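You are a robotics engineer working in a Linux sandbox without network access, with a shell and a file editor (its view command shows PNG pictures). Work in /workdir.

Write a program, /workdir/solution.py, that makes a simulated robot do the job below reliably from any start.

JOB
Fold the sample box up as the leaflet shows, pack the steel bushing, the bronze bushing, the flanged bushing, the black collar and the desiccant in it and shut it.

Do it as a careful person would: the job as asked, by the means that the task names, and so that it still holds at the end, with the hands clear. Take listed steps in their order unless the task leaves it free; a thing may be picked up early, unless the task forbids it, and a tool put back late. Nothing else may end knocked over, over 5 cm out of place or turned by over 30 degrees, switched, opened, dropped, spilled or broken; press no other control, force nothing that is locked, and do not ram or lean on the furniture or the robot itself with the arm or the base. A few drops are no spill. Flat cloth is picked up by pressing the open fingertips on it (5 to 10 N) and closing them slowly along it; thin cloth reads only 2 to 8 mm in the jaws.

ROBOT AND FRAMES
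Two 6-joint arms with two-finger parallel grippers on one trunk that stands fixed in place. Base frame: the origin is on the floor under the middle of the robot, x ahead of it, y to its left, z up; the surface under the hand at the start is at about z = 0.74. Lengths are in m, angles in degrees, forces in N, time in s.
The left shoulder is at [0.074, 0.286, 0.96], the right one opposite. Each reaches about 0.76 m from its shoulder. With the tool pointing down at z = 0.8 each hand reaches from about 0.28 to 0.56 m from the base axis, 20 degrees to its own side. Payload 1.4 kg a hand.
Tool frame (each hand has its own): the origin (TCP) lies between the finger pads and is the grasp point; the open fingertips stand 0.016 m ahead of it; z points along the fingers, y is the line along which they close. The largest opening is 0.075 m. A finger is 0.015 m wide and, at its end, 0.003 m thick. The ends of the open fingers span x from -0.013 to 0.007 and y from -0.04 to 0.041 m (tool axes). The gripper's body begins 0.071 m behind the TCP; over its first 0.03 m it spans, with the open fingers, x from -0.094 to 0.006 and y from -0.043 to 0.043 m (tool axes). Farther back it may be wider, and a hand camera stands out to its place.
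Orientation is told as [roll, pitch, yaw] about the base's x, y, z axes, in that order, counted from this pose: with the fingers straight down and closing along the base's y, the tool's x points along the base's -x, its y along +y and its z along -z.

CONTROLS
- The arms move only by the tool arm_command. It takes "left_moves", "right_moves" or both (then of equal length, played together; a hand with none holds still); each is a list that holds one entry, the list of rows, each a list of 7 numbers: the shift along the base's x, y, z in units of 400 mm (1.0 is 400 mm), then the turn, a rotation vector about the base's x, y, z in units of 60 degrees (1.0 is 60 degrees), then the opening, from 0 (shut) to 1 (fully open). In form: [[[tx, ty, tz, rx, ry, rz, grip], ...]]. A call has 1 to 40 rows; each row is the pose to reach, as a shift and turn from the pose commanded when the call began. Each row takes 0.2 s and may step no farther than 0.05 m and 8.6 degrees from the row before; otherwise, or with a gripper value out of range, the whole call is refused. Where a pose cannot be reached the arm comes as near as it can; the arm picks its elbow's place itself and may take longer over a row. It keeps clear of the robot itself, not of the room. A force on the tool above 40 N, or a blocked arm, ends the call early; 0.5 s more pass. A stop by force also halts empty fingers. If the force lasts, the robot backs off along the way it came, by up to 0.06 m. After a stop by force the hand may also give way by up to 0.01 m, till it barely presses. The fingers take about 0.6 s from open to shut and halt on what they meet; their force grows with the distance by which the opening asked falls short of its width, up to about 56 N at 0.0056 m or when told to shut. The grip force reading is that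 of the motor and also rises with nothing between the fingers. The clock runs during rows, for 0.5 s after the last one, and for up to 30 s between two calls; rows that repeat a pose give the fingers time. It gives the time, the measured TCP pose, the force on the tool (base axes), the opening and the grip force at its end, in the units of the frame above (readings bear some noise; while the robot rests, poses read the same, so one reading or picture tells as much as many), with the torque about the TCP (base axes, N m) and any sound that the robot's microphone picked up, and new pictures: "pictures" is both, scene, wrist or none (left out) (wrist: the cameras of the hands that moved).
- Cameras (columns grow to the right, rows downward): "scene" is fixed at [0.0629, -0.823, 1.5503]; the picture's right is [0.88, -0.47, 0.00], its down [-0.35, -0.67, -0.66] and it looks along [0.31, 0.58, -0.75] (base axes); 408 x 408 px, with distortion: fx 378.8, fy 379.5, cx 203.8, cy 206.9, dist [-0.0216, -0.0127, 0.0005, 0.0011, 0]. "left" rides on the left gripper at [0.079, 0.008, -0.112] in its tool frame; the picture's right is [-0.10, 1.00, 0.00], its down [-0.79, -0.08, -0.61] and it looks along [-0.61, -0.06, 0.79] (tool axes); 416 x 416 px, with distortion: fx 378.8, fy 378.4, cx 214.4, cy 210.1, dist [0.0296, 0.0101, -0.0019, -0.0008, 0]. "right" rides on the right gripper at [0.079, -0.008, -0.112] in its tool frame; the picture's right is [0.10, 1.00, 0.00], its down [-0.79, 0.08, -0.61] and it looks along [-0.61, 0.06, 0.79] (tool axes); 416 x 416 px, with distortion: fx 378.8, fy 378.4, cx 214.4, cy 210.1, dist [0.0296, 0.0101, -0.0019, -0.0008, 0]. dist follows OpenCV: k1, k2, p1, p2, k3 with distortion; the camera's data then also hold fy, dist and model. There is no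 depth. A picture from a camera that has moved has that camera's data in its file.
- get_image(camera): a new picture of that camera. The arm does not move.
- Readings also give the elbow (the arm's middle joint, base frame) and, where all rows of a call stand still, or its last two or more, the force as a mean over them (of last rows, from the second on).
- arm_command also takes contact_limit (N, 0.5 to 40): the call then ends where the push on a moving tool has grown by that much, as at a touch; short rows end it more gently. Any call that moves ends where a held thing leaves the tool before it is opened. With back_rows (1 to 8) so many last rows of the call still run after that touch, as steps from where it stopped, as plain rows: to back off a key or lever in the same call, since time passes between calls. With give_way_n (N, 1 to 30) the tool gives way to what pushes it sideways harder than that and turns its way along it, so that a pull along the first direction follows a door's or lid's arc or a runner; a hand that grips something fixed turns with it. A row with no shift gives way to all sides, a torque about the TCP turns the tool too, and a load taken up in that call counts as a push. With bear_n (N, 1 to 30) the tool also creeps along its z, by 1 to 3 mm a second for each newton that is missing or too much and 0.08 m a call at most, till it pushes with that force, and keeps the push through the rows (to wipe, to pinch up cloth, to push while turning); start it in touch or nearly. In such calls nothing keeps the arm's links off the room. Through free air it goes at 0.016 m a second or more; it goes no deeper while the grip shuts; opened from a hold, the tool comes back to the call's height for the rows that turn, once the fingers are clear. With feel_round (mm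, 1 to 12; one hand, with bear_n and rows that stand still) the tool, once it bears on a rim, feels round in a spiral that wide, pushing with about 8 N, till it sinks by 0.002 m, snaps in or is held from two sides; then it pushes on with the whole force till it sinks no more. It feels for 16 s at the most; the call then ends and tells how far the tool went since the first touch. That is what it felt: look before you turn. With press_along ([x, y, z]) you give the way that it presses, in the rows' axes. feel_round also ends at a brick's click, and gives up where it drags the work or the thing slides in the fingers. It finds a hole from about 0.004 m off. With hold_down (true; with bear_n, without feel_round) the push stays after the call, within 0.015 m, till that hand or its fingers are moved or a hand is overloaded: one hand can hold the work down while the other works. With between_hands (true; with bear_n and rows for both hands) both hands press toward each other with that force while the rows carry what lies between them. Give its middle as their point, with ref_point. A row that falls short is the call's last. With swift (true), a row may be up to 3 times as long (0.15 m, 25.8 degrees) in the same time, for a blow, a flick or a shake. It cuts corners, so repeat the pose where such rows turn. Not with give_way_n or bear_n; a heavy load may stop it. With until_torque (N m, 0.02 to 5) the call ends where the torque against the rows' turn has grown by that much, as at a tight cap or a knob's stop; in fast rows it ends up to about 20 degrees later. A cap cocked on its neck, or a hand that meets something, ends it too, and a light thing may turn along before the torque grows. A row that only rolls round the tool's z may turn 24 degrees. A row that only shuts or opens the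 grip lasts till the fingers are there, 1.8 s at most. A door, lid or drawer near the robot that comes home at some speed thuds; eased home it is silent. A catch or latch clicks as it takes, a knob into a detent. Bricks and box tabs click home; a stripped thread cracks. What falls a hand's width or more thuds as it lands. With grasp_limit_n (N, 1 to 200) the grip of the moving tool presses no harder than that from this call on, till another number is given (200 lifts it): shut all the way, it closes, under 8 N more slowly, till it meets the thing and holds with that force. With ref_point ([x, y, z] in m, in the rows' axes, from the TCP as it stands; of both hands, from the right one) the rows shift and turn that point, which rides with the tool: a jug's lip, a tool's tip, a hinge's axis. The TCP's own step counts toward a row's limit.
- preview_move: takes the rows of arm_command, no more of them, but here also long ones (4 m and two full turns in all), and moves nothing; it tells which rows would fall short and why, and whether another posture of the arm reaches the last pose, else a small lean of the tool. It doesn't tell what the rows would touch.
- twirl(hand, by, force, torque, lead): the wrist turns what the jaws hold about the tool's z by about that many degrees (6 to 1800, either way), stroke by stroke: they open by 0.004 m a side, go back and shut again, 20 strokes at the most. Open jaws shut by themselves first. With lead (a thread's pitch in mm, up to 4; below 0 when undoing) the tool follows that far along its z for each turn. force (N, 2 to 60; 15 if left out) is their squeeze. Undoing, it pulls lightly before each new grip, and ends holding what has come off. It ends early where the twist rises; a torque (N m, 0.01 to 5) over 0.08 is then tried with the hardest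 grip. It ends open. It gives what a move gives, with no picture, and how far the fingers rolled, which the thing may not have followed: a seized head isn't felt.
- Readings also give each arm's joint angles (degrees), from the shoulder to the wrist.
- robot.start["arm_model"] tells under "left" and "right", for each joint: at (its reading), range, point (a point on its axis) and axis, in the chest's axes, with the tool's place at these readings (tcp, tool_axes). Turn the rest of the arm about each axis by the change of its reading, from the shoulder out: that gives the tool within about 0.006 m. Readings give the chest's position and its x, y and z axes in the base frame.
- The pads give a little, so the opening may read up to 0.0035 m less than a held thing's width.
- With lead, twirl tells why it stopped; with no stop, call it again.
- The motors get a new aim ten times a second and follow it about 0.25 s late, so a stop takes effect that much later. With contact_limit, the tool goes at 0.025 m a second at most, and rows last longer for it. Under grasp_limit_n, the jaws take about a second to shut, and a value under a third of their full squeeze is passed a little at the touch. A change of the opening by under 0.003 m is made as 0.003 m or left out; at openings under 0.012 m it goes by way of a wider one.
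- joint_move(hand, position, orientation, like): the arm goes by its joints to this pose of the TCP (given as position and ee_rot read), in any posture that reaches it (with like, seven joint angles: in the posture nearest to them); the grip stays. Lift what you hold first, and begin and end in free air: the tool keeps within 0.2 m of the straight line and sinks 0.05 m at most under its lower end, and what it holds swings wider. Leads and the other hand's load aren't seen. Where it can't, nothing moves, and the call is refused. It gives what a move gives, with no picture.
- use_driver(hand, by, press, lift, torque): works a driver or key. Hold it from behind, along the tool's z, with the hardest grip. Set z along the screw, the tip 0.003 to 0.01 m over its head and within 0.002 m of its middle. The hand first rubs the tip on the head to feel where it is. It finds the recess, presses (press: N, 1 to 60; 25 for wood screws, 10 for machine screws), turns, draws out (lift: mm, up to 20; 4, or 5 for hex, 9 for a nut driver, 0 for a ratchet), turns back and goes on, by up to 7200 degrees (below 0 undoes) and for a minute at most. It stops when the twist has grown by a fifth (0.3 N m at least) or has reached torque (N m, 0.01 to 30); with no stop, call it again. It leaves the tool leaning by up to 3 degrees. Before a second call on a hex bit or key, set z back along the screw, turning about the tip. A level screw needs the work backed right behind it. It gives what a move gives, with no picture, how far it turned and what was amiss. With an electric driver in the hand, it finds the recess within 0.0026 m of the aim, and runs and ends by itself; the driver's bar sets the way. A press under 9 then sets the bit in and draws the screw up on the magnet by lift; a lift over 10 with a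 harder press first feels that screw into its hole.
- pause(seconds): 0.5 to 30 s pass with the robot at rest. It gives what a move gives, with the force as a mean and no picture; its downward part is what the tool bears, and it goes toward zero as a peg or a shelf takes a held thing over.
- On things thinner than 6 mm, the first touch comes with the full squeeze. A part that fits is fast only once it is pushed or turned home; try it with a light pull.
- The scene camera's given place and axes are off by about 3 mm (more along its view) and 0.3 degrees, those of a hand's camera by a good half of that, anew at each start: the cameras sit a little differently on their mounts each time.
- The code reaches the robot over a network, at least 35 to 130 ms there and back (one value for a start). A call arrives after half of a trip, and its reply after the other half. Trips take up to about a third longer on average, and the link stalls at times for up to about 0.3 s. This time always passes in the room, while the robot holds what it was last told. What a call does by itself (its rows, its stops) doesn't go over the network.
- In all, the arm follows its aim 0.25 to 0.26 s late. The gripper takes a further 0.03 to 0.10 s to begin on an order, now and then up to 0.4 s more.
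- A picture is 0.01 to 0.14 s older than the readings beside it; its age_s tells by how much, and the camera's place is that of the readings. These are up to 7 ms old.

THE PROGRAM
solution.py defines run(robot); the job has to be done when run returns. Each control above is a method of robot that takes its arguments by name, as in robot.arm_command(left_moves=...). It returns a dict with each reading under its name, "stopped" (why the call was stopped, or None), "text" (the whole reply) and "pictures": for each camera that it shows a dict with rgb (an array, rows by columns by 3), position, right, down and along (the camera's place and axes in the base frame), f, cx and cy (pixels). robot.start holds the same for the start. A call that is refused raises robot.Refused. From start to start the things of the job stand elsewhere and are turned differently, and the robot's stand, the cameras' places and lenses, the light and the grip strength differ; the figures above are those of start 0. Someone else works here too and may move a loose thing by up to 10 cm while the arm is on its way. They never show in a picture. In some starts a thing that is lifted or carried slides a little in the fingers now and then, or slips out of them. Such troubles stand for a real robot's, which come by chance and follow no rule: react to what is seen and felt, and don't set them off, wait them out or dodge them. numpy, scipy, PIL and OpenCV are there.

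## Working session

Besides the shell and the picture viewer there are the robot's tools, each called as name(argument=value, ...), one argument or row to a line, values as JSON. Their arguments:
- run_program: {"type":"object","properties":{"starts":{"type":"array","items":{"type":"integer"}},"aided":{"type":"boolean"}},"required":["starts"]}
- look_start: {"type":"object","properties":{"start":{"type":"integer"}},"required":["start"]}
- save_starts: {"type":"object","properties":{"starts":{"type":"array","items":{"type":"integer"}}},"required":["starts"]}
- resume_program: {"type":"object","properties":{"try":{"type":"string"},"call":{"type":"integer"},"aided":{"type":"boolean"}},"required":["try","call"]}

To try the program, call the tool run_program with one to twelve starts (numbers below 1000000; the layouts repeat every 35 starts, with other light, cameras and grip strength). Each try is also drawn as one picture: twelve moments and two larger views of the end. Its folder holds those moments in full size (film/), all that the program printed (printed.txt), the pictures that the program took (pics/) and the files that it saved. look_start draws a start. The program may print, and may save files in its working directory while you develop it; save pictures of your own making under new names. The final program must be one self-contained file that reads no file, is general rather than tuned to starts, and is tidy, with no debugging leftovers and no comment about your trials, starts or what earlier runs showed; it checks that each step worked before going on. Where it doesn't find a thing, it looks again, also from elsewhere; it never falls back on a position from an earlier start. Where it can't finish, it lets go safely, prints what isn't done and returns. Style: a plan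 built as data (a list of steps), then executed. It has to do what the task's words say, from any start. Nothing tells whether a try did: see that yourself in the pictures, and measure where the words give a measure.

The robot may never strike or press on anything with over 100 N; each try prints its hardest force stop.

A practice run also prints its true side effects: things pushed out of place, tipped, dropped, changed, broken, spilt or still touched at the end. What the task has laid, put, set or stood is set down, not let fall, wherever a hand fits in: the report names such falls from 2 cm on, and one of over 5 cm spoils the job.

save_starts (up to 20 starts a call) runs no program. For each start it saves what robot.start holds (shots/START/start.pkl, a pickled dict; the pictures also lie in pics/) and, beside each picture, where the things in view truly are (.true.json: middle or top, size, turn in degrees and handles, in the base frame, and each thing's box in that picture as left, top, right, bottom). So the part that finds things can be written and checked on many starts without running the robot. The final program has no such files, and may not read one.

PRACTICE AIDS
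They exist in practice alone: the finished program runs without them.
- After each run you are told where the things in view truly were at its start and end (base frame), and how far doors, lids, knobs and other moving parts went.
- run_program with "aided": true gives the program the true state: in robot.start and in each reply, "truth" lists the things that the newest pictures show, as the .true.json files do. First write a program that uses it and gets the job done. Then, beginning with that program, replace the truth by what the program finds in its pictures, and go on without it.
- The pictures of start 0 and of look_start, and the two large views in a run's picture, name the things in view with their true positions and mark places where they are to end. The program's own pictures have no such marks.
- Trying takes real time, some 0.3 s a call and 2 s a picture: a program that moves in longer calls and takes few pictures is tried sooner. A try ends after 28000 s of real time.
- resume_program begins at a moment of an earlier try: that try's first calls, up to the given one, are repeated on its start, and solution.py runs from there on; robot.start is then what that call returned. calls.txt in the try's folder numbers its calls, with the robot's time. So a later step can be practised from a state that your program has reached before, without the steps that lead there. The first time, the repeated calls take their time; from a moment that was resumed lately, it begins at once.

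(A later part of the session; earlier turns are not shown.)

run_program(
  starts=[109,100,101,102,103,104,105,106,107,108],
)

```text
start 109: the program ran to its end; ended at 2548 s after 971 calls; force stops 1, the hardest at 40 N; side effects: none; picture: runs/115_start109/film.png
truly, at the start (base frame, m): sample box middle [0.405, -0.231, 0.741], turned -151.0 degrees; steel bushing middle [0.456, 0.292, 0.75], turned 147.0 degrees; sample box inside top [0.406, -0.232, 0.743], turned -151.0 degrees; bronze bushing middle [0.408, 0.17, 0.75], turned 95.0 degrees; flanged bushing middle [0.617, -0.09, 0.75], turned -158.0 degrees; black collar middle [0.461, 0.009, 0.748], turned -116.0 degrees; desiccant middle [0.686, 0.061, 0.75], turned 168.0 degrees; sample box right front ear middle [0.248, -0.194, 0.741], turned to -0.0 degrees (shut 90.0, open 0.0); sample box front wall middle [0.354, -0.138, 0.741], turned to -0.0 degrees (shut 90.0, open 0.0); sample box wall top middle [0.341, -0.115, 0.741], turned to -0.0 degrees (shut 90.0, open 0.0); sample box inner wall middle [0.329, -0.092, 0.741], turned to 0.0 degrees (shut 90.0, open 0.0); sample box right side middle [0.3, -0.288, 0.741], turned to 0.0 degrees (shut 90.0, open 0.0); sample box left front ear middle [0.458, -0.079, 0.741], turned to -0.0 degrees (shut 90.0, open 0.0); sample box left side middle [0.51, -0.173, 0.741], turned to 0.0 degrees (shut 90.0, open 0.0); sample box right back ear middle [0.35, -0.38, 0.741], turned to 0.0 degrees (shut 90.0, open 0.0); sample box back wall middle [0.456, -0.323, 0.741], turned to -0.0 degrees (shut 90.0, open 0.0)
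truly, at the end (base frame, m): sample box middle [0.373, -0.23, 0.741], turned 177.0 degrees; desiccant middle [0.316, -0.201, 0.753], turned 97.0 degrees; sample box right back ear middle [0.3, -0.305, 0.765], turned to 89.5 degrees (shut 90.0, open 0.0); sample box back wall middle [0.37, -0.312, 0.765], turned to 88.9 degrees (shut 90.0, open 0.0); sample box left back ear middle [0.44, -0.311, 0.765], turned to 89.5 degrees (shut 90.0, open 0.0); sample box lid middle [0.373, -0.236, 0.785], turned to 93.6 degrees (shut 90.0, open 0.0); sample box right lid wing middle [0.28, -0.229, 0.767], turned to 87.8 degrees (shut 90.0, open 0.0); sample box right side middle [0.277, -0.225, 0.765], turned to 89.8 degrees (shut 90.0, open 0.0); sample box left side middle [0.47, -0.234, 0.765], turned to 89.8 degrees (shut 90.0, open 0.0); sample box wall top middle [0.377, -0.151, 0.788], turned to 94.9 degrees (shut 90.0, open 0.0); sample box lid flap middle [0.376, -0.159, 0.763], turned to 86.4 degrees (shut 90.0, open 0.0); sample box inner wall middle [0.377, -0.155, 0.765], turned to 84.2 degrees (shut 90.0, open 0.0); sample box front wall middle [0.377, -0.148, 0.765], turned to 89.4 degrees (shut 90.0, open 0.0)
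truly, parts that move: sample box right front ear turns from 90 (shut) to 0 (open) degrees: -0 at the start, -13.8 to 139.9 on the way, 89.6 at the end; sample box front wall turns from 90 (shut) to 0 (open) degrees: -0 at the start, -0.2 to 90.7 on the way, 89.4 at the end; sample box wall top turns from 90 (shut) to 0 (open) degrees: -0 at the start, -0 to 127.9 on the way, 94.9 at the end; sample box inner wall turns from 90 (shut) to 0 (open) degrees: 0 at the start, -0.7 to 108.9 on the way, 84.2 at the end; sample box right side turns from 90 (shut) to 0 (open) degrees: 0 at the start, 0 to 141.1 on the way, 89.8 at the end; sample box left front ear turns from 90 (shut) to 0 (open) degrees: -0 at the start, -22.7 to 137.6 on the way, 89.6 at the end; sample box left side turns from 90 (shut) to 0 (open) degrees: 0 at the start, 0 to 145.8 on the way, 89.8 at the end; sample box right back ear turns from 90 (shut) to 0 (open) degrees: 0 at the start, -13.8 to 138.4 on the way, 89.5 at the end

start 100: the program ran to its end; ended at 2577 s after 980 calls; force stops 0; side effects: none; picture: runs/115_start100/film.png
truly, at the start (base frame, m): sample box middle [0.477, -0.087, 0.741], turned -159.0 degrees; steel bushing middle [0.38, 0.265, 0.75], turned 158.0 degrees; sample box inside top [0.477, -0.088, 0.743], turned -159.0 degrees; bronze bushing middle [0.357, 0.099, 0.75], turned 123.0 degrees; flanged bushing middle [0.654, 0.285, 0.75], turned 128.0 degrees; black collar middle [0.456, 0.152, 0.748], turned -142.0 degrees; desiccant middle [0.529, 0.292, 0.75], turned 172.0 degrees; sample box right front ear middle [0.326, -0.031, 0.741], turned to -0.0 degrees (shut 90.0, open 0.0); sample box right side middle [0.365, -0.131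, 0.741], turned to 0.0 degrees (shut 90.0, open 0.0); sample box front wall middle [0.438, 0.011, 0.741], turned to -0.0 degrees (shut 90.0, open 0.0); sample box wall top middle [0.429, 0.036, 0.741], turned to -0.0 degrees (shut 90.0, open 0.0); sample box inner wall middle [0.419, 0.061, 0.741], turned to 0.0 degrees (shut 90.0, open 0.0); sample box right back ear middle [0.403, -0.228, 0.741], turned to 0.0 degrees (shut 90.0, open 0.0); sample box back wall middle [0.515, -0.185, 0.741], turned to -0.0 degrees (shut 90.0, open 0.0); sample box left front ear middle [0.549, 0.057, 0.741], turned to -0.0 degrees (shut 90.0, open 0.0); sample box right lid wing middle [0.45, -0.321, 0.741], turned to 0.0 degrees (shut 90.0, open 0.0)
truly, at the end (base frame, m): sample box middle [0.406, -0.227, 0.741], turned 177.0 degrees; steel bushing middle [0.408, -0.2, 0.753], turned 70.0 degrees; flanged bushing middle [0.427, -0.257, 0.753], turned 21.0 degrees; desiccant middle [0.355, -0.196, 0.753], turned 80.0 degrees; sample box right back ear middle [0.331, -0.302, 0.765], turned to 89.5 degrees (shut 90.0, open 0.0); sample box back wall middle [0.401, -0.31, 0.765], turned to 88.1 degrees (shut 90.0, open 0.0); sample box right lid wing middle [0.313, -0.227, 0.767], turned to 87.8 degrees (shut 90.0, open 0.0); sample box lid middle [0.405, -0.234, 0.785], turned to 94.3 degrees (shut 90.0, open 0.0); sample box right side middle [0.309, -0.222, 0.765], turned to 89.8 degrees (shut 90.0, open 0.0); sample box left side middle [0.502, -0.232, 0.765], turned to 89.8 degrees (shut 90.0, open 0.0); sample box wall top middle [0.41, -0.149, 0.788], turned to 94.8 degrees (shut 90.0, open 0.0); sample box inner wall middle [0.409, -0.153, 0.765], turned to 84.3 degrees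 (shut 90.0, open 0.0); sample box front wall middle [0.41, -0.146, 0.765], turned to 89.4 degrees (shut 90.0, open 0.0)
truly, parts that move: sample box right front ear turns from 90 (shut) to 0 (open) degrees: -0 at the start, -25.3 to 139 on the way, 89.6 at the end; sample box right side turns from 90 (shut) to 0 (open) degrees: 0 at the start, 0 to 145.1 on the way, 89.8 at the end; sample box front wall turns from 90 (shut) to 0 (open) degrees: -0 at the start, -0.2 to 90.5 on the way, 89.4 at the end; sample box wall top turns from 90 (shut) to 0 (open) degrees: -0 at the start, -0.1 to 115.1 on the way, 94.8 at the end; sample box inner wall turns from 90 (shut) to 0 (open) degrees: 0 at the start, -0.5 to 109.7 on the way, 84.3 at the end; sample box right back ear turns from 90 (shut) to 0 (open) degrees: 0 at the start, -25.3 to 139.1 on the way, 89.5 at the end; sample box back wall turns from 90 (shut) to 0 (open) degrees: -0 at the start, -0.9 to 90.5 on the way, 88.1 at the end; sample box left front ear turns from 90 (shut) to 0 (open) degrees: -0 at the start, -26 to 139.4 on the way, 89.6 at the end

start 101: the program ran to its end; ended at 2560 s after 964 calls; force stops 1, the hardest at 40 N; side effects: none; picture: runs/115_start101/film.png
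truly, at the start (base frame, m): sample box middle [0.414, -0.119, 0.741], turned 148.0 degrees; steel bushing middle [0.407, 0.137, 0.75], turned -97.0 degrees; sample box inside top [0.413, -0.12, 0.743], turned 148.0 degrees; bronze bushing middle [0.654, 0.118, 0.75], turned -25.0 degrees; flanged bushing middle [0.502, 0.284, 0.75], turned -65.0 degrees; black collar middle [0.49, 0.194, 0.748], turned 87.0 degrees; desiccant middle [0.381, 0.206, 0.75], turned -153.0 degrees; sample box right side middle [0.311, -0.056, 0.741], turned to 0.0 degrees (shut 90.0, open 0.0); sample box right front ear middle [0.368, 0.036, 0.741], turned to -0.0 degrees (shut 90.0, open 0.0); sample box back wall middle [0.359, -0.208, 0.741], turned to -0.0 degrees (shut 90.0, open 0.0); sample box front wall middle [0.469, -0.029, 0.741], turned to -0.0 degrees (shut 90.0, open 0.0); sample box wall top middle [0.483, -0.006, 0.741], turned to -0.0 degrees (shut 90.0, open 0.0); sample box inner wall middle [0.497, 0.016, 0.741], turned to -0.0 degrees (shut 90.0, open 0.0); sample box lid middle [0.306, -0.293, 0.741], turned to -0.0 degrees (shut 90.0, open 0.0); sample box left side middle [0.516, -0.182, 0.741], turned to 0.0 degrees (shut 90.0, open 0.0); sample box left back ear middle [0.461, -0.271, 0.741], turned to 0.0 degrees (shut 90.0, open 0.0)
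truly, at the end (base frame, m): sample box middle [0.407, -0.229, 0.741], turned 180.0 degrees; steel bushing middle [0.402, -0.205, 0.753], turned -135.0 degrees; flanged bushing middle [0.432, -0.263, 0.753], turned -137.0 degrees; desiccant middle [0.356, -0.202, 0.753], turned 134.0 degrees; sample box right back ear middle [0.337, -0.308, 0.765], turned to 89.5 degrees (shut 90.0, open 0.0); sample box back wall middle [0.407, -0.312, 0.765], turned to 88.6 degrees (shut 90.0, open 0.0); sample box right lid wing middle [0.315, -0.233, 0.767], turned to 87.7 degrees (shut 90.0, open 0.0); sample box right side middle [0.311, -0.229, 0.765], turned to 89.5 degrees (shut 90.0, open 0.0); sample box lid middle [0.407, -0.236, 0.785], turned to 93.9 degrees (shut 90.0, open 0.0); sample box wall top middle [0.407, -0.151, 0.788], turned to 91.4 degrees (shut 90.0, open 0.0); sample box left side middle [0.504, -0.229, 0.765], turned to 89.5 degrees (shut 90.0, open 0.0); sample box front wall middle [0.407, -0.148, 0.765], turned to 89.4 degrees (shut 90.0, open 0.0)
truly, parts that move: sample box right side turns from 90 (shut) to 0 (open) degrees: 0 at the start, 0 to 145.1 on the way, 89.5 at the end; sample box right front ear turns from 90 (shut) to 0 (open) degrees: -0 at the start, -11.7 to 139.5 on the way, 89.6 at the end; sample box back wall turns from 90 (shut) to 0 (open) degrees: -0 at the start, -0.4 to 88.6 on the way, 88.6 at the end; sample box front wall turns from 90 (shut) to 0 (open) degrees: -0 at the start, -0.4 to 90.6 on the way, 89.4 at the end; sample box wall top turns from 90 (shut) to 0 (open) degrees: -0 at the start, -0.1 to 101.3 on the way, 91.4 at the end; sample box inner wall turns from 90 (shut) to 0 (open) degrees: -0 at the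 start, -0.7 to 109.5 on the way, 87.7 at the end; sample box lid turns from 90 (shut) to 0 (open) degrees: -0 at the start, -1.4 to 93.9 on the way, 93.9 at the end; sample box left side turns from 90 (shut) to 0 (open) degrees: 0 at the start, 0 to 142.4 on the way, 89.5 at the end

start 102: the program ran to its end; ended at 2528 s after 941 calls; force stops 0; side effects: none; picture: runs/115_start102/film.png
truly, at the start (base frame, m): sample box middle [0.382, -0.256, 0.741], turned -172.0 degrees; steel bushing middle [0.268, 0.098, 0.75], turned -40.0 degrees; sample box inside top [0.382, -0.257, 0.743], turned -172.0 degrees; bronze bushing middle [0.516, 0.017, 0.75], turned -110.0 degrees; flanged bushing middle [0.572, 0.117, 0.75], turned 25.0 degrees; black collar middle [0.588, -0.007, 0.748], turned 123.0 degrees; desiccant middle [0.315, 0.185, 0.75], turned 156.0 degrees; sample box inner wall middle [0.36, -0.099, 0.741], turned to 0.0 degrees (shut 90.0, open 0.0); sample box wall top middle [0.364, -0.125, 0.741], turned to -0.0 degrees (shut 90.0, open 0.0); sample box front wall middle [0.367, -0.151, 0.741], turned to -0.0 degrees (shut 90.0, open 0.0); sample box right front ear middle [0.248, -0.166, 0.741], turned to -0.0 degrees (shut 90.0, open 0.0); sample box right side middle [0.263, -0.272, 0.741], turned to 0.0 degrees (shut 90.0, open 0.0); sample box left front ear middle [0.486, -0.133, 0.741], turned to -0.0 degrees (shut 90.0, open 0.0); sample box left side middle [0.501, -0.24, 0.741], turned to 0.0 degrees (shut 90.0, open 0.0); sample box back wall middle [0.396, -0.36, 0.741], turned to -0.0 degrees (shut 90.0, open 0.0); sample box right back ear middle [0.277, -0.376, 0.741], turned to 0.0 degrees (shut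 90.0, open 0.0)
truly, at the end (base frame, m): sample box middle [0.372, -0.227, 0.741], turned 180.0 degrees; bronze bushing middle [0.421, -0.2, 0.753], turned -145.0 degrees; desiccant middle [0.32, -0.2, 0.753], turned 91.0 degrees; sample box right back ear middle [0.302, -0.305, 0.765], turned to 89.5 degrees (shut 90.0, open 0.0); sample box back wall middle [0.372, -0.309, 0.765], turned to 88.3 degrees (shut 90.0, open 0.0); sample box lid middle [0.372, -0.233, 0.785], turned to 94.1 degrees (shut 90.0, open 0.0); sample box right lid wing middle [0.279, -0.23, 0.767], turned to 87.8 degrees (shut 90.0, open 0.0); sample box right side middle [0.276, -0.226, 0.765], turned to 89.8 degrees (shut 90.0, open 0.0); sample box left side middle [0.469, -0.228, 0.765], turned to 89.8 degrees (shut 90.0, open 0.0); sample box wall top middle [0.373, -0.148, 0.788], turned to 94.9 degrees (shut 90.0, open 0.0); sample box inner wall middle [0.373, -0.152, 0.765], turned to 84.2 degrees (shut 90.0, open 0.0); sample box front wall middle [0.373, -0.145, 0.765], turned to 89.4 degrees (shut 90.0, open 0.0)
truly, parts that move: sample box inner wall turns from 90 (shut) to 0 (open) degrees: 0 at the start, -0.5 to 109.3 on the way, 84.2 at the end; sample box wall top turns from 90 (shut) to 0 (open) degrees: -0 at the start, -0.1 to 128.1 on the way, 94.9 at the end; sample box front wall turns from 90 (shut) to 0 (open) degrees: -0 at the start, -0.2 to 90.7 on the way, 89.4 at the end; sample box right front ear turns from 90 (shut) to 0 (open) degrees: -0 at the start, -20.5 to 139.7 on the way, 89.6 at the end; sample box right side turns from 90 (shut) to 0 (open) degrees: 0 at the start, 0 to 143.4 on the way, 89.8 at the end; sample box left front ear turns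 from 90 (shut) to 0 (open) degrees: -0 at the start, -10.6 to 139.2 on the way, 89.6 at the end; sample box left side turns from 90 (shut) to 0 (open) degrees: 0 at the start, 0 to 141.1 on the way, 89.8 at the end; sample box back wall turns from 90 (shut) to 0 (open) degrees: -0 at the start, -0.8 to 90.5 on the way, 88.3 at the end

start 103: the program ran to its end; ended at 2611 s after 976 calls; force stops 1, the hardest at 40 N; side effects: none; picture: runs/115_start103/film.png
truly, at the start (base frame, m): sample box middle [0.369, -0.282, 0.741], turned 175.0 degrees; steel bushing middle [0.371, 0.169, 0.75], turned 85.0 degrees; sample box inside top [0.369, -0.284, 0.743], turned 175.0 degrees; bronze bushing middle [0.411, -0.073, 0.75], turned -29.0 degrees; flanged bushing middle [0.502, 0.06, 0.75], turned -174.0 degrees; black collar middle [0.305, -0.048, 0.748], turned 125.0 degrees; desiccant middle [0.392, 0.085, 0.75], turned -80.0 degrees; sample box right side middle [0.249, -0.271, 0.741], turned to 0.0 degrees (shut 90.0, open 0.0); sample box front wall middle [0.378, -0.177, 0.741], turned to -0.0 degrees (shut 90.0, open 0.0); sample box right front ear middle [0.259, -0.164, 0.741], turned to -0.0 degrees (shut 90.0, open 0.0); sample box wall top middle [0.381, -0.151, 0.741], turned to -0.0 degrees (shut 90.0, open 0.0); sample box inner wall middle [0.383, -0.124, 0.741], turned to 0.0 degrees (shut 90.0, open 0.0); sample box back wall middle [0.359, -0.387, 0.741], turned to -0.0 degrees (shut 90.0, open 0.0); sample box right back ear middle [0.24, -0.376, 0.741], turned to 0.0 degrees (shut 90.0, open 0.0); sample box left side middle [0.488, -0.293, 0.741], turned to 0.0 degrees (shut 90.0, open 0.0); sample box left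 front ear middle [0.498, -0.186, 0.741], turned to -0.0 degrees (shut 90.0, open 0.0)
truly, at the end (base frame, m): sample box middle [0.402, -0.228, 0.741], turned 178.0 degrees; steel bushing middle [0.397, -0.202, 0.753], turned 40.0 degrees; sample box inside top [0.402, -0.23, 0.743], turned 178.0 degrees; bronze bushing middle [0.454, -0.208, 0.753], turned -163.0 degrees; flanged bushing middle [0.422, -0.259, 0.753], turned 156.0 degrees; black collar middle [0.363, -0.256, 0.751], turned 72.0 degrees; sample box right back ear middle [0.329, -0.304, 0.765], turned to 89.5 degrees (shut 90.0, open 0.0); sample box back wall middle [0.399, -0.31, 0.765], turned to 88.3 degrees (shut 90.0, open 0.0); sample box right lid wing middle [0.309, -0.229, 0.767], turned to 87.8 degrees (shut 90.0, open 0.0); sample box lid middle [0.402, -0.234, 0.785], turned to 94.2 degrees (shut 90.0, open 0.0); sample box right side middle [0.306, -0.225, 0.765], turned to 89.6 degrees (shut 90.0, open 0.0); sample box left side middle [0.499, -0.231, 0.765], turned to 89.6 degrees (shut 90.0, open 0.0); sample box wall top middle [0.405, -0.149, 0.788], turned to 93.8 degrees (shut 90.0, open 0.0); sample box inner wall middle [0.405, -0.153, 0.765], turned to 85.3 degrees (shut 90.0, open 0.0); sample box front wall middle [0.405, -0.146, 0.765], turned to 89.4 degrees (shut 90.0, open 0.0)
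truly, parts that move: sample box right side turns from 90 (shut) to 0 (open) degrees: 0 at the start, 0 to 144.3 on the way, 89.6 at the end; sample box front wall turns from 90 (shut) to 0 (open) degrees: -0 at the start, -0.4 to 90.7 on the way, 89.4 at the end; sample box right front ear turns from 90 (shut) to 0 (open) degrees: -0 at the start, -22.9 to 138.7 on the way, 89.6 at the end; sample box wall top turns from 90 (shut) to 0 (open) degrees: -0 at the start, -0.1 to 112 on the way, 93.8 at the end; sample box inner wall turns from 90 (shut) to 0 (open) degrees: 0 at the start, -0.8 to 109.2 on the way, 85.3 at the end; sample box back wall turns from 90 (shut) to 0 (open) degrees: -0 at the start, -1 to 88.3 on the way, 88.3 at the end; sample box right back ear turns from 90 (shut) to 0 (open) degrees: 0 at the start, -22.9 to 139.5 on the way, 89.5 at the end; sample box left side turns from 90 (shut) to 0 (open) degrees: 0 at the start, 0 to 147.1 on the way, 89.6 at the end

start 104: the program ran to its end; ended at 2697 s after 996 calls; force stops 1, the hardest at 40 N; side effects: none; picture: runs/115_start104/film.png
truly, at the start (base frame, m): sample box middle [0.407, -0.271, 0.741], turned -170.0 degrees; steel bushing middle [0.327, -0.066, 0.75], turned -66.0 degrees; sample box inside top [0.407, -0.273, 0.743], turned -170.0 degrees; flanged bushing middle [0.53, 0.003, 0.75], turned 57.0 degrees; black collar middle [0.578, -0.077, 0.748], turned 94.0 degrees; desiccant middle [0.665, 0.015, 0.75], turned 141.0 degrees; sample box right side middle [0.289, -0.291, 0.741], turned to 0.0 degrees (shut 90.0, open 0.0); sample box right front ear middle [0.271, -0.185, 0.741], turned to -0.0 degrees (shut 90.0, open 0.0);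 sample box front wall middle [0.39, -0.167, 0.741], turned to -0.0 degrees (shut 90.0, open 0.0); sample box wall top middle [0.385, -0.141, 0.741], turned to -0.0 degrees (shut 90.0, open 0.0); sample box inner wall middle [0.381, -0.115, 0.741], turned to 0.0 degrees (shut 90.0, open 0.0); sample box right back ear middle [0.306, -0.394, 0.741], turned to 0.0 degrees (shut 90.0, open 0.0); sample box back wall middle [0.425, -0.375, 0.741], turned to -0.0 degrees (shut 90.0, open 0.0); sample box left side middle [0.526, -0.251, 0.741], turned to 0.0 degrees (shut 90.0, open 0.0); sample box left front ear middle [0.508, -0.145, 0.741], turned to -0.0 degrees (shut 90.0, open 0.0); sample box right lid wing middle [0.333, -0.495, 0.741], turned to 0.0 degrees (shut 90.0, open 0.0)
truly, at the end (base frame, m): sample box middle [0.411, -0.231, 0.741], turned -179.0 degrees; desiccant middle [0.355, -0.205, 0.753], turned 61.0 degrees; sample box right back ear middle [0.342, -0.311, 0.765], turned to 89.6 degrees (shut 90.0, open 0.0); sample box back wall middle [0.412, -0.313, 0.765], turned to 89.7 degrees (shut 90.0, open 0.0); sample box right lid wing middle [0.318, -0.235, 0.767], turned to 87.8 degrees (shut 90.0, open 0.0); sample box right side middle [0.315, -0.232, 0.765], turned to 89.8 degrees (shut 90.0, open 0.0); sample box lid middle [0.411, -0.237, 0.785], turned to 92.8 degrees (shut 90.0, open 0.0); sample box left back ear middle [0.482, -0.309, 0.765], turned to 89.6 degrees (shut 90.0, open 0.0); sample box wall top middle [0.41, -0.153, 0.788], turned to 94.9 degrees (shut 90.0, open 0.0); sample box left lid wing middle [0.504, -0.233, 0.767], turned to 87.8 degrees (shut 90.0, open 0.0); sample box left side middle [0.508, -0.23, 0.765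], turned to 89.8 degrees (shut 90.0, open 0.0); sample box lid flap middle [0.41, -0.16, 0.763], turned to 87.4 degrees (shut 90.0, open 0.0); sample box inner wall middle [0.41, -0.157, 0.765], turned to 84.3 degrees (shut 90.0, open 0.0); sample box front wall middle [0.41, -0.15, 0.765], turned to 89.4 degrees (shut 90.0, open 0.0)
truly, parts that move: sample box right side turns from 90 (shut) to 0 (open) degrees: 0 at the start, 0 to 143.3 on the way, 89.8 at the end; sample box right front ear turns from 90 (shut) to 0 (open) degrees: -0 at the start, -20.4 to 138.4 on the way, 89.6 at the end; sample box front wall turns from 90 (shut) to 0 (open) degrees: -0 at the start, -0.4 to 90.6 on the way, 89.4 at the end; sample box wall top turns from 90 (shut) to 0 (open) degrees: -0 at the start, -0 to 127.8 on the way, 94.9 at the end; sample box inner wall turns from 90 (shut) to 0 (open) degrees: 0 at the start, -1.1 to 108.8 on the way, 84.3 at the end; sample box right back ear turns from 90 (shut) to 0 (open) degrees: 0 at the start, -20.3 to 138.6 on the way, 89.6 at the end; sample box back wall turns from 90 (shut) to 0 (open) degrees: -0 at the start, -1.1 to 90.5 on the way, 89.7 at the end; sample box left side turns from 90 (shut) to 0 (open) degrees: 0 at the start, 0 to 146.6 on the way, 89.8 at the end

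start 105: the program ran to its end; ended at 2674 s after 1010 calls; force stops 2, the hardest at 40 N; side effects: none; picture: runs/115_start105/film.png
truly, at the start (base frame, m): sample box middle [0.381, -0.292, 0.741], turned 169.0 degrees; steel bushing middle [0.461, 0.037, 0.75], turned -98.0 degrees; sample box inside top [0.381, -0.293, 0.743], turned 169.0 degrees; bronze bushing middle [0.49, -0.059, 0.75], turned 61.0 degrees; flanged bushing middle [0.338, 0.009, 0.75], turned -151.0 degrees; black collar middle [0.26, 0.018, 0.748], turned 171.0 degrees; desiccant middle [0.666, -0.082, 0.75], turned -46.0 degrees; sample box right side middle [0.264, -0.268, 0.741], turned to 0.0 degrees (shut 90.0, open 0.0); sample box right front ear middle [0.285, -0.163, 0.741], turned to -0.0 degrees (shut 90.0, open 0.0); sample box front wall middle [0.402, -0.189, 0.741], turned to -0.0 degrees (shut 90.0, open 0.0); sample box wall top middle [0.407, -0.162, 0.741], turned to -0.0 degrees (shut 90.0, open 0.0); sample box right back ear middle [0.243, -0.371, 0.741], turned to 0.0 degrees (shut 90.0, open 0.0); sample box inner wall middle [0.412, -0.136, 0.741], turned to 0.0 degrees (shut 90.0, open 0.0); sample box back wall middle [0.361, -0.395, 0.741], turned to -0.0 degrees (shut 90.0, open 0.0); sample box left side middle [0.499, -0.315, 0.741], turned to 0.0 degrees (shut 90.0, open 0.0); sample box left front ear middle [0.52, -0.21, 0.741], turned to -0.0 degrees (shut 90.0, open 0.0)
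truly, at the end (base frame, m): sample box middle [0.389, -0.227, 0.741], turned 179.0 degrees; steel bushing middle [0.385, -0.203, 0.753], turned -126.0 degrees; bronze bushing middle [0.436, -0.205, 0.753], turned 25.0 degrees; flanged bushing middle [0.409, -0.258, 0.753], turned 145.0 degrees; desiccant middle [0.337, -0.199, 0.753], turned -81.0 degrees; sample box right back ear middle [0.318, -0.304, 0.765], turned to 91.1 degrees (shut 90.0, open 0.0); sample box back wall middle [0.388, -0.309, 0.765], turned to 89.0 degrees (shut 90.0, open 0.0); sample box right lid wing middle [0.296, -0.23, 0.767], turned to 87.7 degrees (shut 90.0, open 0.0); sample box lid middle [0.389, -0.233, 0.785], turned to 93.5 degrees (shut 90.0, open 0.0); sample box right side middle [0.292, -0.226, 0.765], turned to 89.6 degrees (shut 90.0, open 0.0); sample box left side middle [0.486, -0.229, 0.765], turned to 89.6 degrees (shut 90.0, open 0.0); sample box wall top middle [0.39, -0.149, 0.789], turned to 83.5 degrees (shut 90.0, open 0.0); sample box inner wall middle [0.39, -0.153, 0.766], turned to 95.5 degrees (shut 90.0, open 0.0); sample box front wall middle [0.39, -0.146, 0.765], turned to 89.4 degrees (shut 90.0, open 0.0); leaflet middle [0.698, -0.393, 0.873], turned -96.0 degrees
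truly, parts that move: sample box right side turns from 90 (shut) to 0 (open) degrees: 0 at the start, 0 to 145.8 on the way, 89.6 at the end; sample box right front ear turns from 90 (shut) to 0 (open) degrees: -0 at the start, -27.1 to 139 on the way, 89.6 at the end; sample box front wall turns from 90 (shut) to 0 (open) degrees: -0 at the start, -2 to 90.6 on the way, 89.4 at the end; sample box wall top turns from 90 (shut) to 0 (open) degrees: -0 at the start, -0.1 to 83.7 on the way, 83.5 at the end; sample box right back ear turns from 90 (shut) to 0 (open) degrees: 0 at the start, -27 to 139 on the way, 91.1 at the end; sample box inner wall turns from 90 (shut) to 0 (open) degrees: 0 at the start, -0.9 to 122.9 on the way, 95.5 at the end; sample box back wall turns from 90 (shut) to 0 (open) degrees: -0 at the start, -0.7 to 90.5 on the way, 89 at the end; sample box left side turns from 90 (shut) to 0 (open) degrees: 0 at the start, 0 to 146.9 on the way, 89.6 at the end

start 106: the program ran to its end; ended at 2518 s after 931 calls; force stops 0; side effects: none; picture: runs/115_start106/film.png
truly, at the start (base frame, m): sample box middle [0.434, -0.156, 0.741], turned 153.0 degrees; steel bushing middle [0.429, 0.216, 0.75], turned -69.0 degrees; sample box inside top [0.433, -0.157, 0.743], turned 153.0 degrees; bronze bushing middle [0.329, 0.265, 0.75], turned -7.0 degrees; flanged bushing middle [0.389, 0.115, 0.75], turned -10.0 degrees; black collar middle [0.444, 0.329, 0.748], turned -153.0 degrees; desiccant middle [0.3, 0.065, 0.75], turned 136.0 degrees; sample box right side middle [0.327, -0.102, 0.741], turned to 0.0 degrees (shut 90.0, open 0.0); sample box right back ear middle [0.28, -0.195, 0.741], turned to 0.0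 degrees (shut 90.0, open 0.0); sample box right front ear middle [0.375, -0.006, 0.741], turned to -0.0 degrees (shut 90.0, open 0.0); sample box back wall middle [0.387, -0.25, 0.741], turned to -0.0 degrees (shut 90.0, open 0.0); sample box right lid wing middle [0.242, -0.292, 0.741], turned to 0.0 degrees (shut 90.0, open 0.0); sample box front wall middle [0.482, -0.062, 0.741], turned to -0.0 degrees (shut 90.0, open 0.0); sample box wall top middle [0.494, -0.038, 0.741], turned to -0.0 degrees (shut 90.0, open 0.0); sample box inner wall middle [0.506, -0.014, 0.741], turned to 0.0 degrees (shut 90.0, open 0.0); sample box lid middle [0.342, -0.339, 0.741], turned to 0.0 degrees (shut 90.0, open 0.0)
truly, at the end (base frame, m): black collar middle [0.36, -0.267, 0.751], turned -179.0 degrees; sample box right back ear middle [0.327, -0.315, 0.765], turned to 89.5 degrees (shut 90.0, open 0.0); sample box back wall middle [0.397, -0.318, 0.765], turned to 89.1 degrees (shut 90.0, open 0.0); sample box right lid wing middle [0.302, -0.241, 0.767], turned to 87.8 degrees (shut 90.0, open 0.0); sample box right side middle [0.299, -0.238, 0.765], turned to 89.8 degrees (shut 90.0, open 0.0); sample box lid middle [0.395, -0.241, 0.785], turned to 93.4 degrees (shut 90.0, open 0.0); sample box wall top middle [0.394, -0.157, 0.788], turned to 94.9 degrees (shut 90.0, open 0.0); sample box left side middle [0.492, -0.234, 0.765], turned to 89.8 degrees (shut 90.0, open 0.0); sample box inner wall middle [0.394, -0.161, 0.765], turned to 84.2 degrees (shut 90.0, open 0.0); sample box front wall middle [0.394, -0.154, 0.765], turned to 89.4 degrees (shut 90.0, open 0.0)
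truly, parts that move: sample box right side turns from 90 (shut) to 0 (open) degrees: 0 at the start, 0 to 144.6 on the way, 89.8 at the end; sample box right back ear turns from 90 (shut) to 0 (open) degrees: 0 at the start, -23.8 to 139.1 on the way, 89.5 at the end; sample box right front ear turns from 90 (shut) to 0 (open) degrees: -0 at the start, -23.8 to 139.7 on the way, 89.6 at the end; sample box back wall turns from 90 (shut) to 0 (open) degrees: -0 at the start, -0.8 to 89.1 on the way, 89.1 at the end; sample box right lid wing turns from 90 (shut) to 0 (open) degrees: 0 at the start, 0 to 143.6 on the way, 87.8 at the end; sample box front wall turns from 90 (shut) to 0 (open) degrees: -0 at the start, -0.2 to 90.7 on the way, 89.4 at the end; sample box wall top turns from 90 (shut) to 0 (open) degrees: -0 at the start, -0 to 127.9 on the way, 94.9 at the end; sample box inner wall turns from 90 (shut) to 0 (open) degrees: 0 at the start, -0.7 to 109.1 on the way, 84.2 at the end

start 107: the program ran to its end; ended at 2534 s after 963 calls; force stops 1, the hardest at 40 N; side effects: none; picture: runs/115_start107/film.png
truly, at the start (base frame, m): sample box middle [0.512, -0.194, 0.741], turned -166.0 degrees; steel bushing middle [0.413, 0.176, 0.75], turned -48.0 degrees; sample box inside top [0.512, -0.196, 0.743], turned -166.0 degrees; bronze bushing middle [0.375, 0.106, 0.75], turned -72.0 degrees; flanged bushing middle [0.494, 0.367, 0.75], turned -14.0 degrees; black collar middle [0.538, 0.107, 0.748], turned 38.0 degrees; desiccant middle [0.461, 0.087, 0.75], turned 81.0 degrees; sample box right front ear middle [0.37, -0.118, 0.741], turned to -0.0 degrees (shut 90.0, open 0.0); sample box right side middle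 [0.395, -0.223, 0.741], turned to 0.0 degrees (shut 90.0, open 0.0); sample box front wall middle [0.487, -0.092, 0.741], turned to -0.0 degrees (shut 90.0, open 0.0); sample box wall top middle [0.48, -0.066, 0.741], turned to -0.0 degrees (shut 90.0, open 0.0); sample box inner wall middle [0.474, -0.04, 0.741], turned to 0.0 degrees (shut 90.0, open 0.0); sample box right back ear middle [0.42, -0.325, 0.741], turned to 0.0 degrees (shut 90.0, open 0.0); sample box back wall middle [0.537, -0.297, 0.741], turned to -0.0 degrees (shut 90.0, open 0.0); sample box left front ear middle [0.603, -0.061, 0.741], turned to -0.0 degrees (shut 90.0, open 0.0); sample box left side middle [0.628, -0.166, 0.741], turned to 0.0 degrees (shut 90.0, open 0.0)
truly, at the end (base frame, m): sample box middle [0.405, -0.231, 0.741], turned 179.0 degrees; steel bushing middle [0.402, -0.209, 0.753], turned -122.0 degrees; bronze bushing middle [0.457, -0.206, 0.753], turned 144.0 degrees; flanged bushing middle [0.427, -0.262, 0.753], turned -127.0 degrees; black collar middle [0.372, -0.259, 0.751], turned -105.0 degrees; sample box right back ear middle [0.334, -0.308, 0.765], turned to 89.5 degrees (shut 90.0, open 0.0); sample box back wall middle [0.404, -0.313, 0.765], turned to 89.1 degrees (shut 90.0, open 0.0); sample box right lid wing middle [0.312, -0.233, 0.767], turned to 87.7 degrees (shut 90.0, open 0.0); sample box right side middle [0.308, -0.229, 0.765], turned to 89.5 degrees (shut 90.0, open 0.0); sample box lid middle [0.405, -0.236, 0.785], turned to 93.4 degrees (shut 90.0, open 0.0); sample box wall top middle [0.406, -0.152, 0.788], turned to 91.3 degrees (shut 90.0, open 0.0); sample box left side middle [0.502, -0.232, 0.765], turned to 89.5 degrees (shut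 90.0, open 0.0); sample box inner wall middle [0.406, -0.156, 0.765], turned to 87.8 degrees (shut 90.0, open 0.0); sample box front wall middle [0.406, -0.149, 0.765], turned to 89.4 degrees (shut 90.0, open 0.0)
truly, parts that move: sample box right front ear turns from 90 (shut) to 0 (open) degrees: -0 at the start, -13.9 to 139 on the way, 89.6 at the end; sample box right side turns from 90 (shut) to 0 (open) degrees: 0 at the start, 0 to 141.2 on the way, 89.5 at the end; sample box front wall turns from 90 (shut) to 0 (open) degrees: -0 at the start, -0.5 to 90.5 on the way, 89.4 at the end; sample box wall top turns from 90 (shut) to 0 (open) degrees: -0 at the start, -0.1 to 100.8 on the way, 91.3 at the end; sample box inner wall turns from 90 (shut) to 0 (open) degrees: 0 at the start, -1.4 to 109.6 on the way, 87.8 at the end; sample box right back ear turns from 90 (shut) to 0 (open) degrees: 0 at the start, -13.9 to 139.7 on the way, 89.5 at the end; sample box back wall turns from 90 (shut) to 0 (open) degrees: -0 at the start, -0.5 to 90.5 on the way, 89.1 at the end; sample box left front ear turns from 90 (shut) to 0 (open) degrees: -0 at the start, -23.5 to 139.1 on the way, 89.6 at the end

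start 108: the program ran to its end; ended at 2575 s after 1007 calls; force stops 1, the hardest at 40 N; side effects: none; picture: runs/115_start108/film.png
truly, at the start (base frame, m): sample box middle [0.475, -0.254, 0.741], turned -177.0 degrees; steel bushing middle [0.459, 0.195, 0.75], turned -119.0 degrees; sample box inside top [0.475, -0.256, 0.743], turned -177.0 degrees; bronze bushing middle [0.541, 0.221, 0.75], turned 93.0 degrees; flanged bushing middle [0.418, 0.116, 0.75], turned -21.0 degrees; black collar middle [0.676, -0.057, 0.748], turned -53.0 degrees; desiccant middle [0.6, 0.054, 0.75], turned -130.0 degrees; sample box right front ear middle [0.35, -0.152, 0.741], turned to -0.0 degrees (shut 90.0, open 0.0); sample box right side middle [0.355, -0.26, 0.741], turned to 0.0 degrees (shut 90.0, open 0.0); sample box front wall middle [0.47, -0.149, 0.741], turned to -0.0 degrees (shut 90.0, open 0.0); sample box wall top middle [0.469, -0.122, 0.741], turned to -0.0 degrees (shut 90.0, open 0.0); sample box inner wall middle [0.468, -0.096, 0.741], turned to 0.0 degrees (shut 90.0, open 0.0); sample box right back ear middle [0.36, -0.364, 0.741], turned to 0.0 degrees (shut 90.0, open 0.0); sample box back wall middle [0.48, -0.359, 0.741], turned to -0.0 degrees (shut 90.0, open 0.0); sample box left front ear middle [0.59, -0.141, 0.741], turned to -0.0 degrees (shut 90.0, open 0.0); sample box left side middle [0.595, -0.248, 0.741], turned to 0.0 degrees (shut 90.0, open 0.0)
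truly, at the end (base frame, m): sample box middle [0.386, -0.227, 0.741], turned 179.0 degrees; black collar middle [0.354, -0.257, 0.751], turned -76.0 degrees; desiccant middle [0.337, -0.199, 0.753], turned 166.0 degrees; sample box right back ear middle [0.314, -0.304, 0.765], turned to 89.5 degrees (shut 90.0, open 0.0); sample box back wall middle [0.384, -0.309, 0.765], turned to 88.5 degrees (shut 90.0, open 0.0); sample box lid middle [0.386, -0.233, 0.785], turned to 94.0 degrees (shut 90.0, open 0.0); sample box right lid wing middle [0.294, -0.229, 0.767], turned to 87.8 degrees (shut 90.0, open 0.0); sample box left back ear middle [0.454, -0.307, 0.765], turned to 89.5 degrees (shut 90.0, open 0.0); sample box right side middle [0.29, -0.225, 0.765], turned to 89.8 degrees (shut 90.0, open 0.0); sample box left lid wing middle [0.479, -0.233, 0.767], turned to 87.8 degrees (shut 90.0, open 0.0); sample box left side middle [0.483, -0.229, 0.765], turned to 89.8 degrees (shut 90.0, open 0.0); sample box wall top middle [0.388, -0.148, 0.788], turned to 94.8 degrees (shut 90.0, open 0.0); sample box lid flap middle [0.388, -0.156, 0.763], turned to 85.9 degrees (shut 90.0, open 0.0); sample box inner wall middle [0.388, -0.152, 0.765], turned to 84.3 degrees (shut 90.0, open 0.0); sample box front wall middle [0.388, -0.145, 0.765], turned to 89.4 degrees (shut 90.0, open 0.0)
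truly, parts that move: sample box right front ear turns from 90 (shut) to 0 (open) degrees: -0 at the start, -24.3 to 137.9 on the way, 89.6 at the end; sample box right side turns from 90 (shut) to 0 (open) degrees: 0 at the start, 0 to 144.8 on the way, 89.8 at the end; sample box front wall turns from 90 (shut) to 0 (open) degrees: -0 at the start, -0.3 to 90.5 on the way, 89.4 at the end; sample box wall top turns from 90 (shut) to 0 (open) degrees: -0 at the start, -0.1 to 116.1 on the way, 94.8 at the end; sample box inner wall turns from 90 (shut) to 0 (open) degrees: 0 at the start, -0.8 to 109.1 on the way, 84.3 at the end; sample box right back ear turns from 90 (shut) to 0 (open) degrees: 0 at the start, -24.3 to 138.8 on the way, 89.5 at the end; sample box back wall turns from 90 (shut) to 0 (open) degrees: -0 at the start, -0.9 to 90.2 on the way, 88.5 at the end; sample box left front ear turns from 90 (shut) to 0 (open) degrees: -0 at the start, -24.4 to 138.7 on the way, 89.6 at the end
```

```bash
cd /workdir && for d in runs/115_*; do echo "== $d: $(ls $d | tr '\n' ' ')"; cat $d/printed.txt; done
```

```text
== runs/115_start100: calls.txt film film.png pics printed.txt solution.py 
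== runs/115_start101: calls.txt film film.png pics printed.txt solution.py 
== runs/115_start102: calls.txt film film.png pics printed.txt solution.py 
== runs/115_start103: calls.txt film film.png pics printed.txt solution.py 
== runs/115_start104: calls.txt film film.png pics printed.txt solution.py 
== runs/115_start105: calls.txt film film.png pics printed.txt solution.py 
== runs/115_start106: calls.txt film film.png pics printed.txt solution.py 
== runs/115_start107: calls.txt film film.png pics printed.txt solution.py 
== runs/115_start108: calls.txt film film.png pics printed.txt solution.py 
== runs/115_start109: calls.txt film film.png pics printed.txt solution.py 
```

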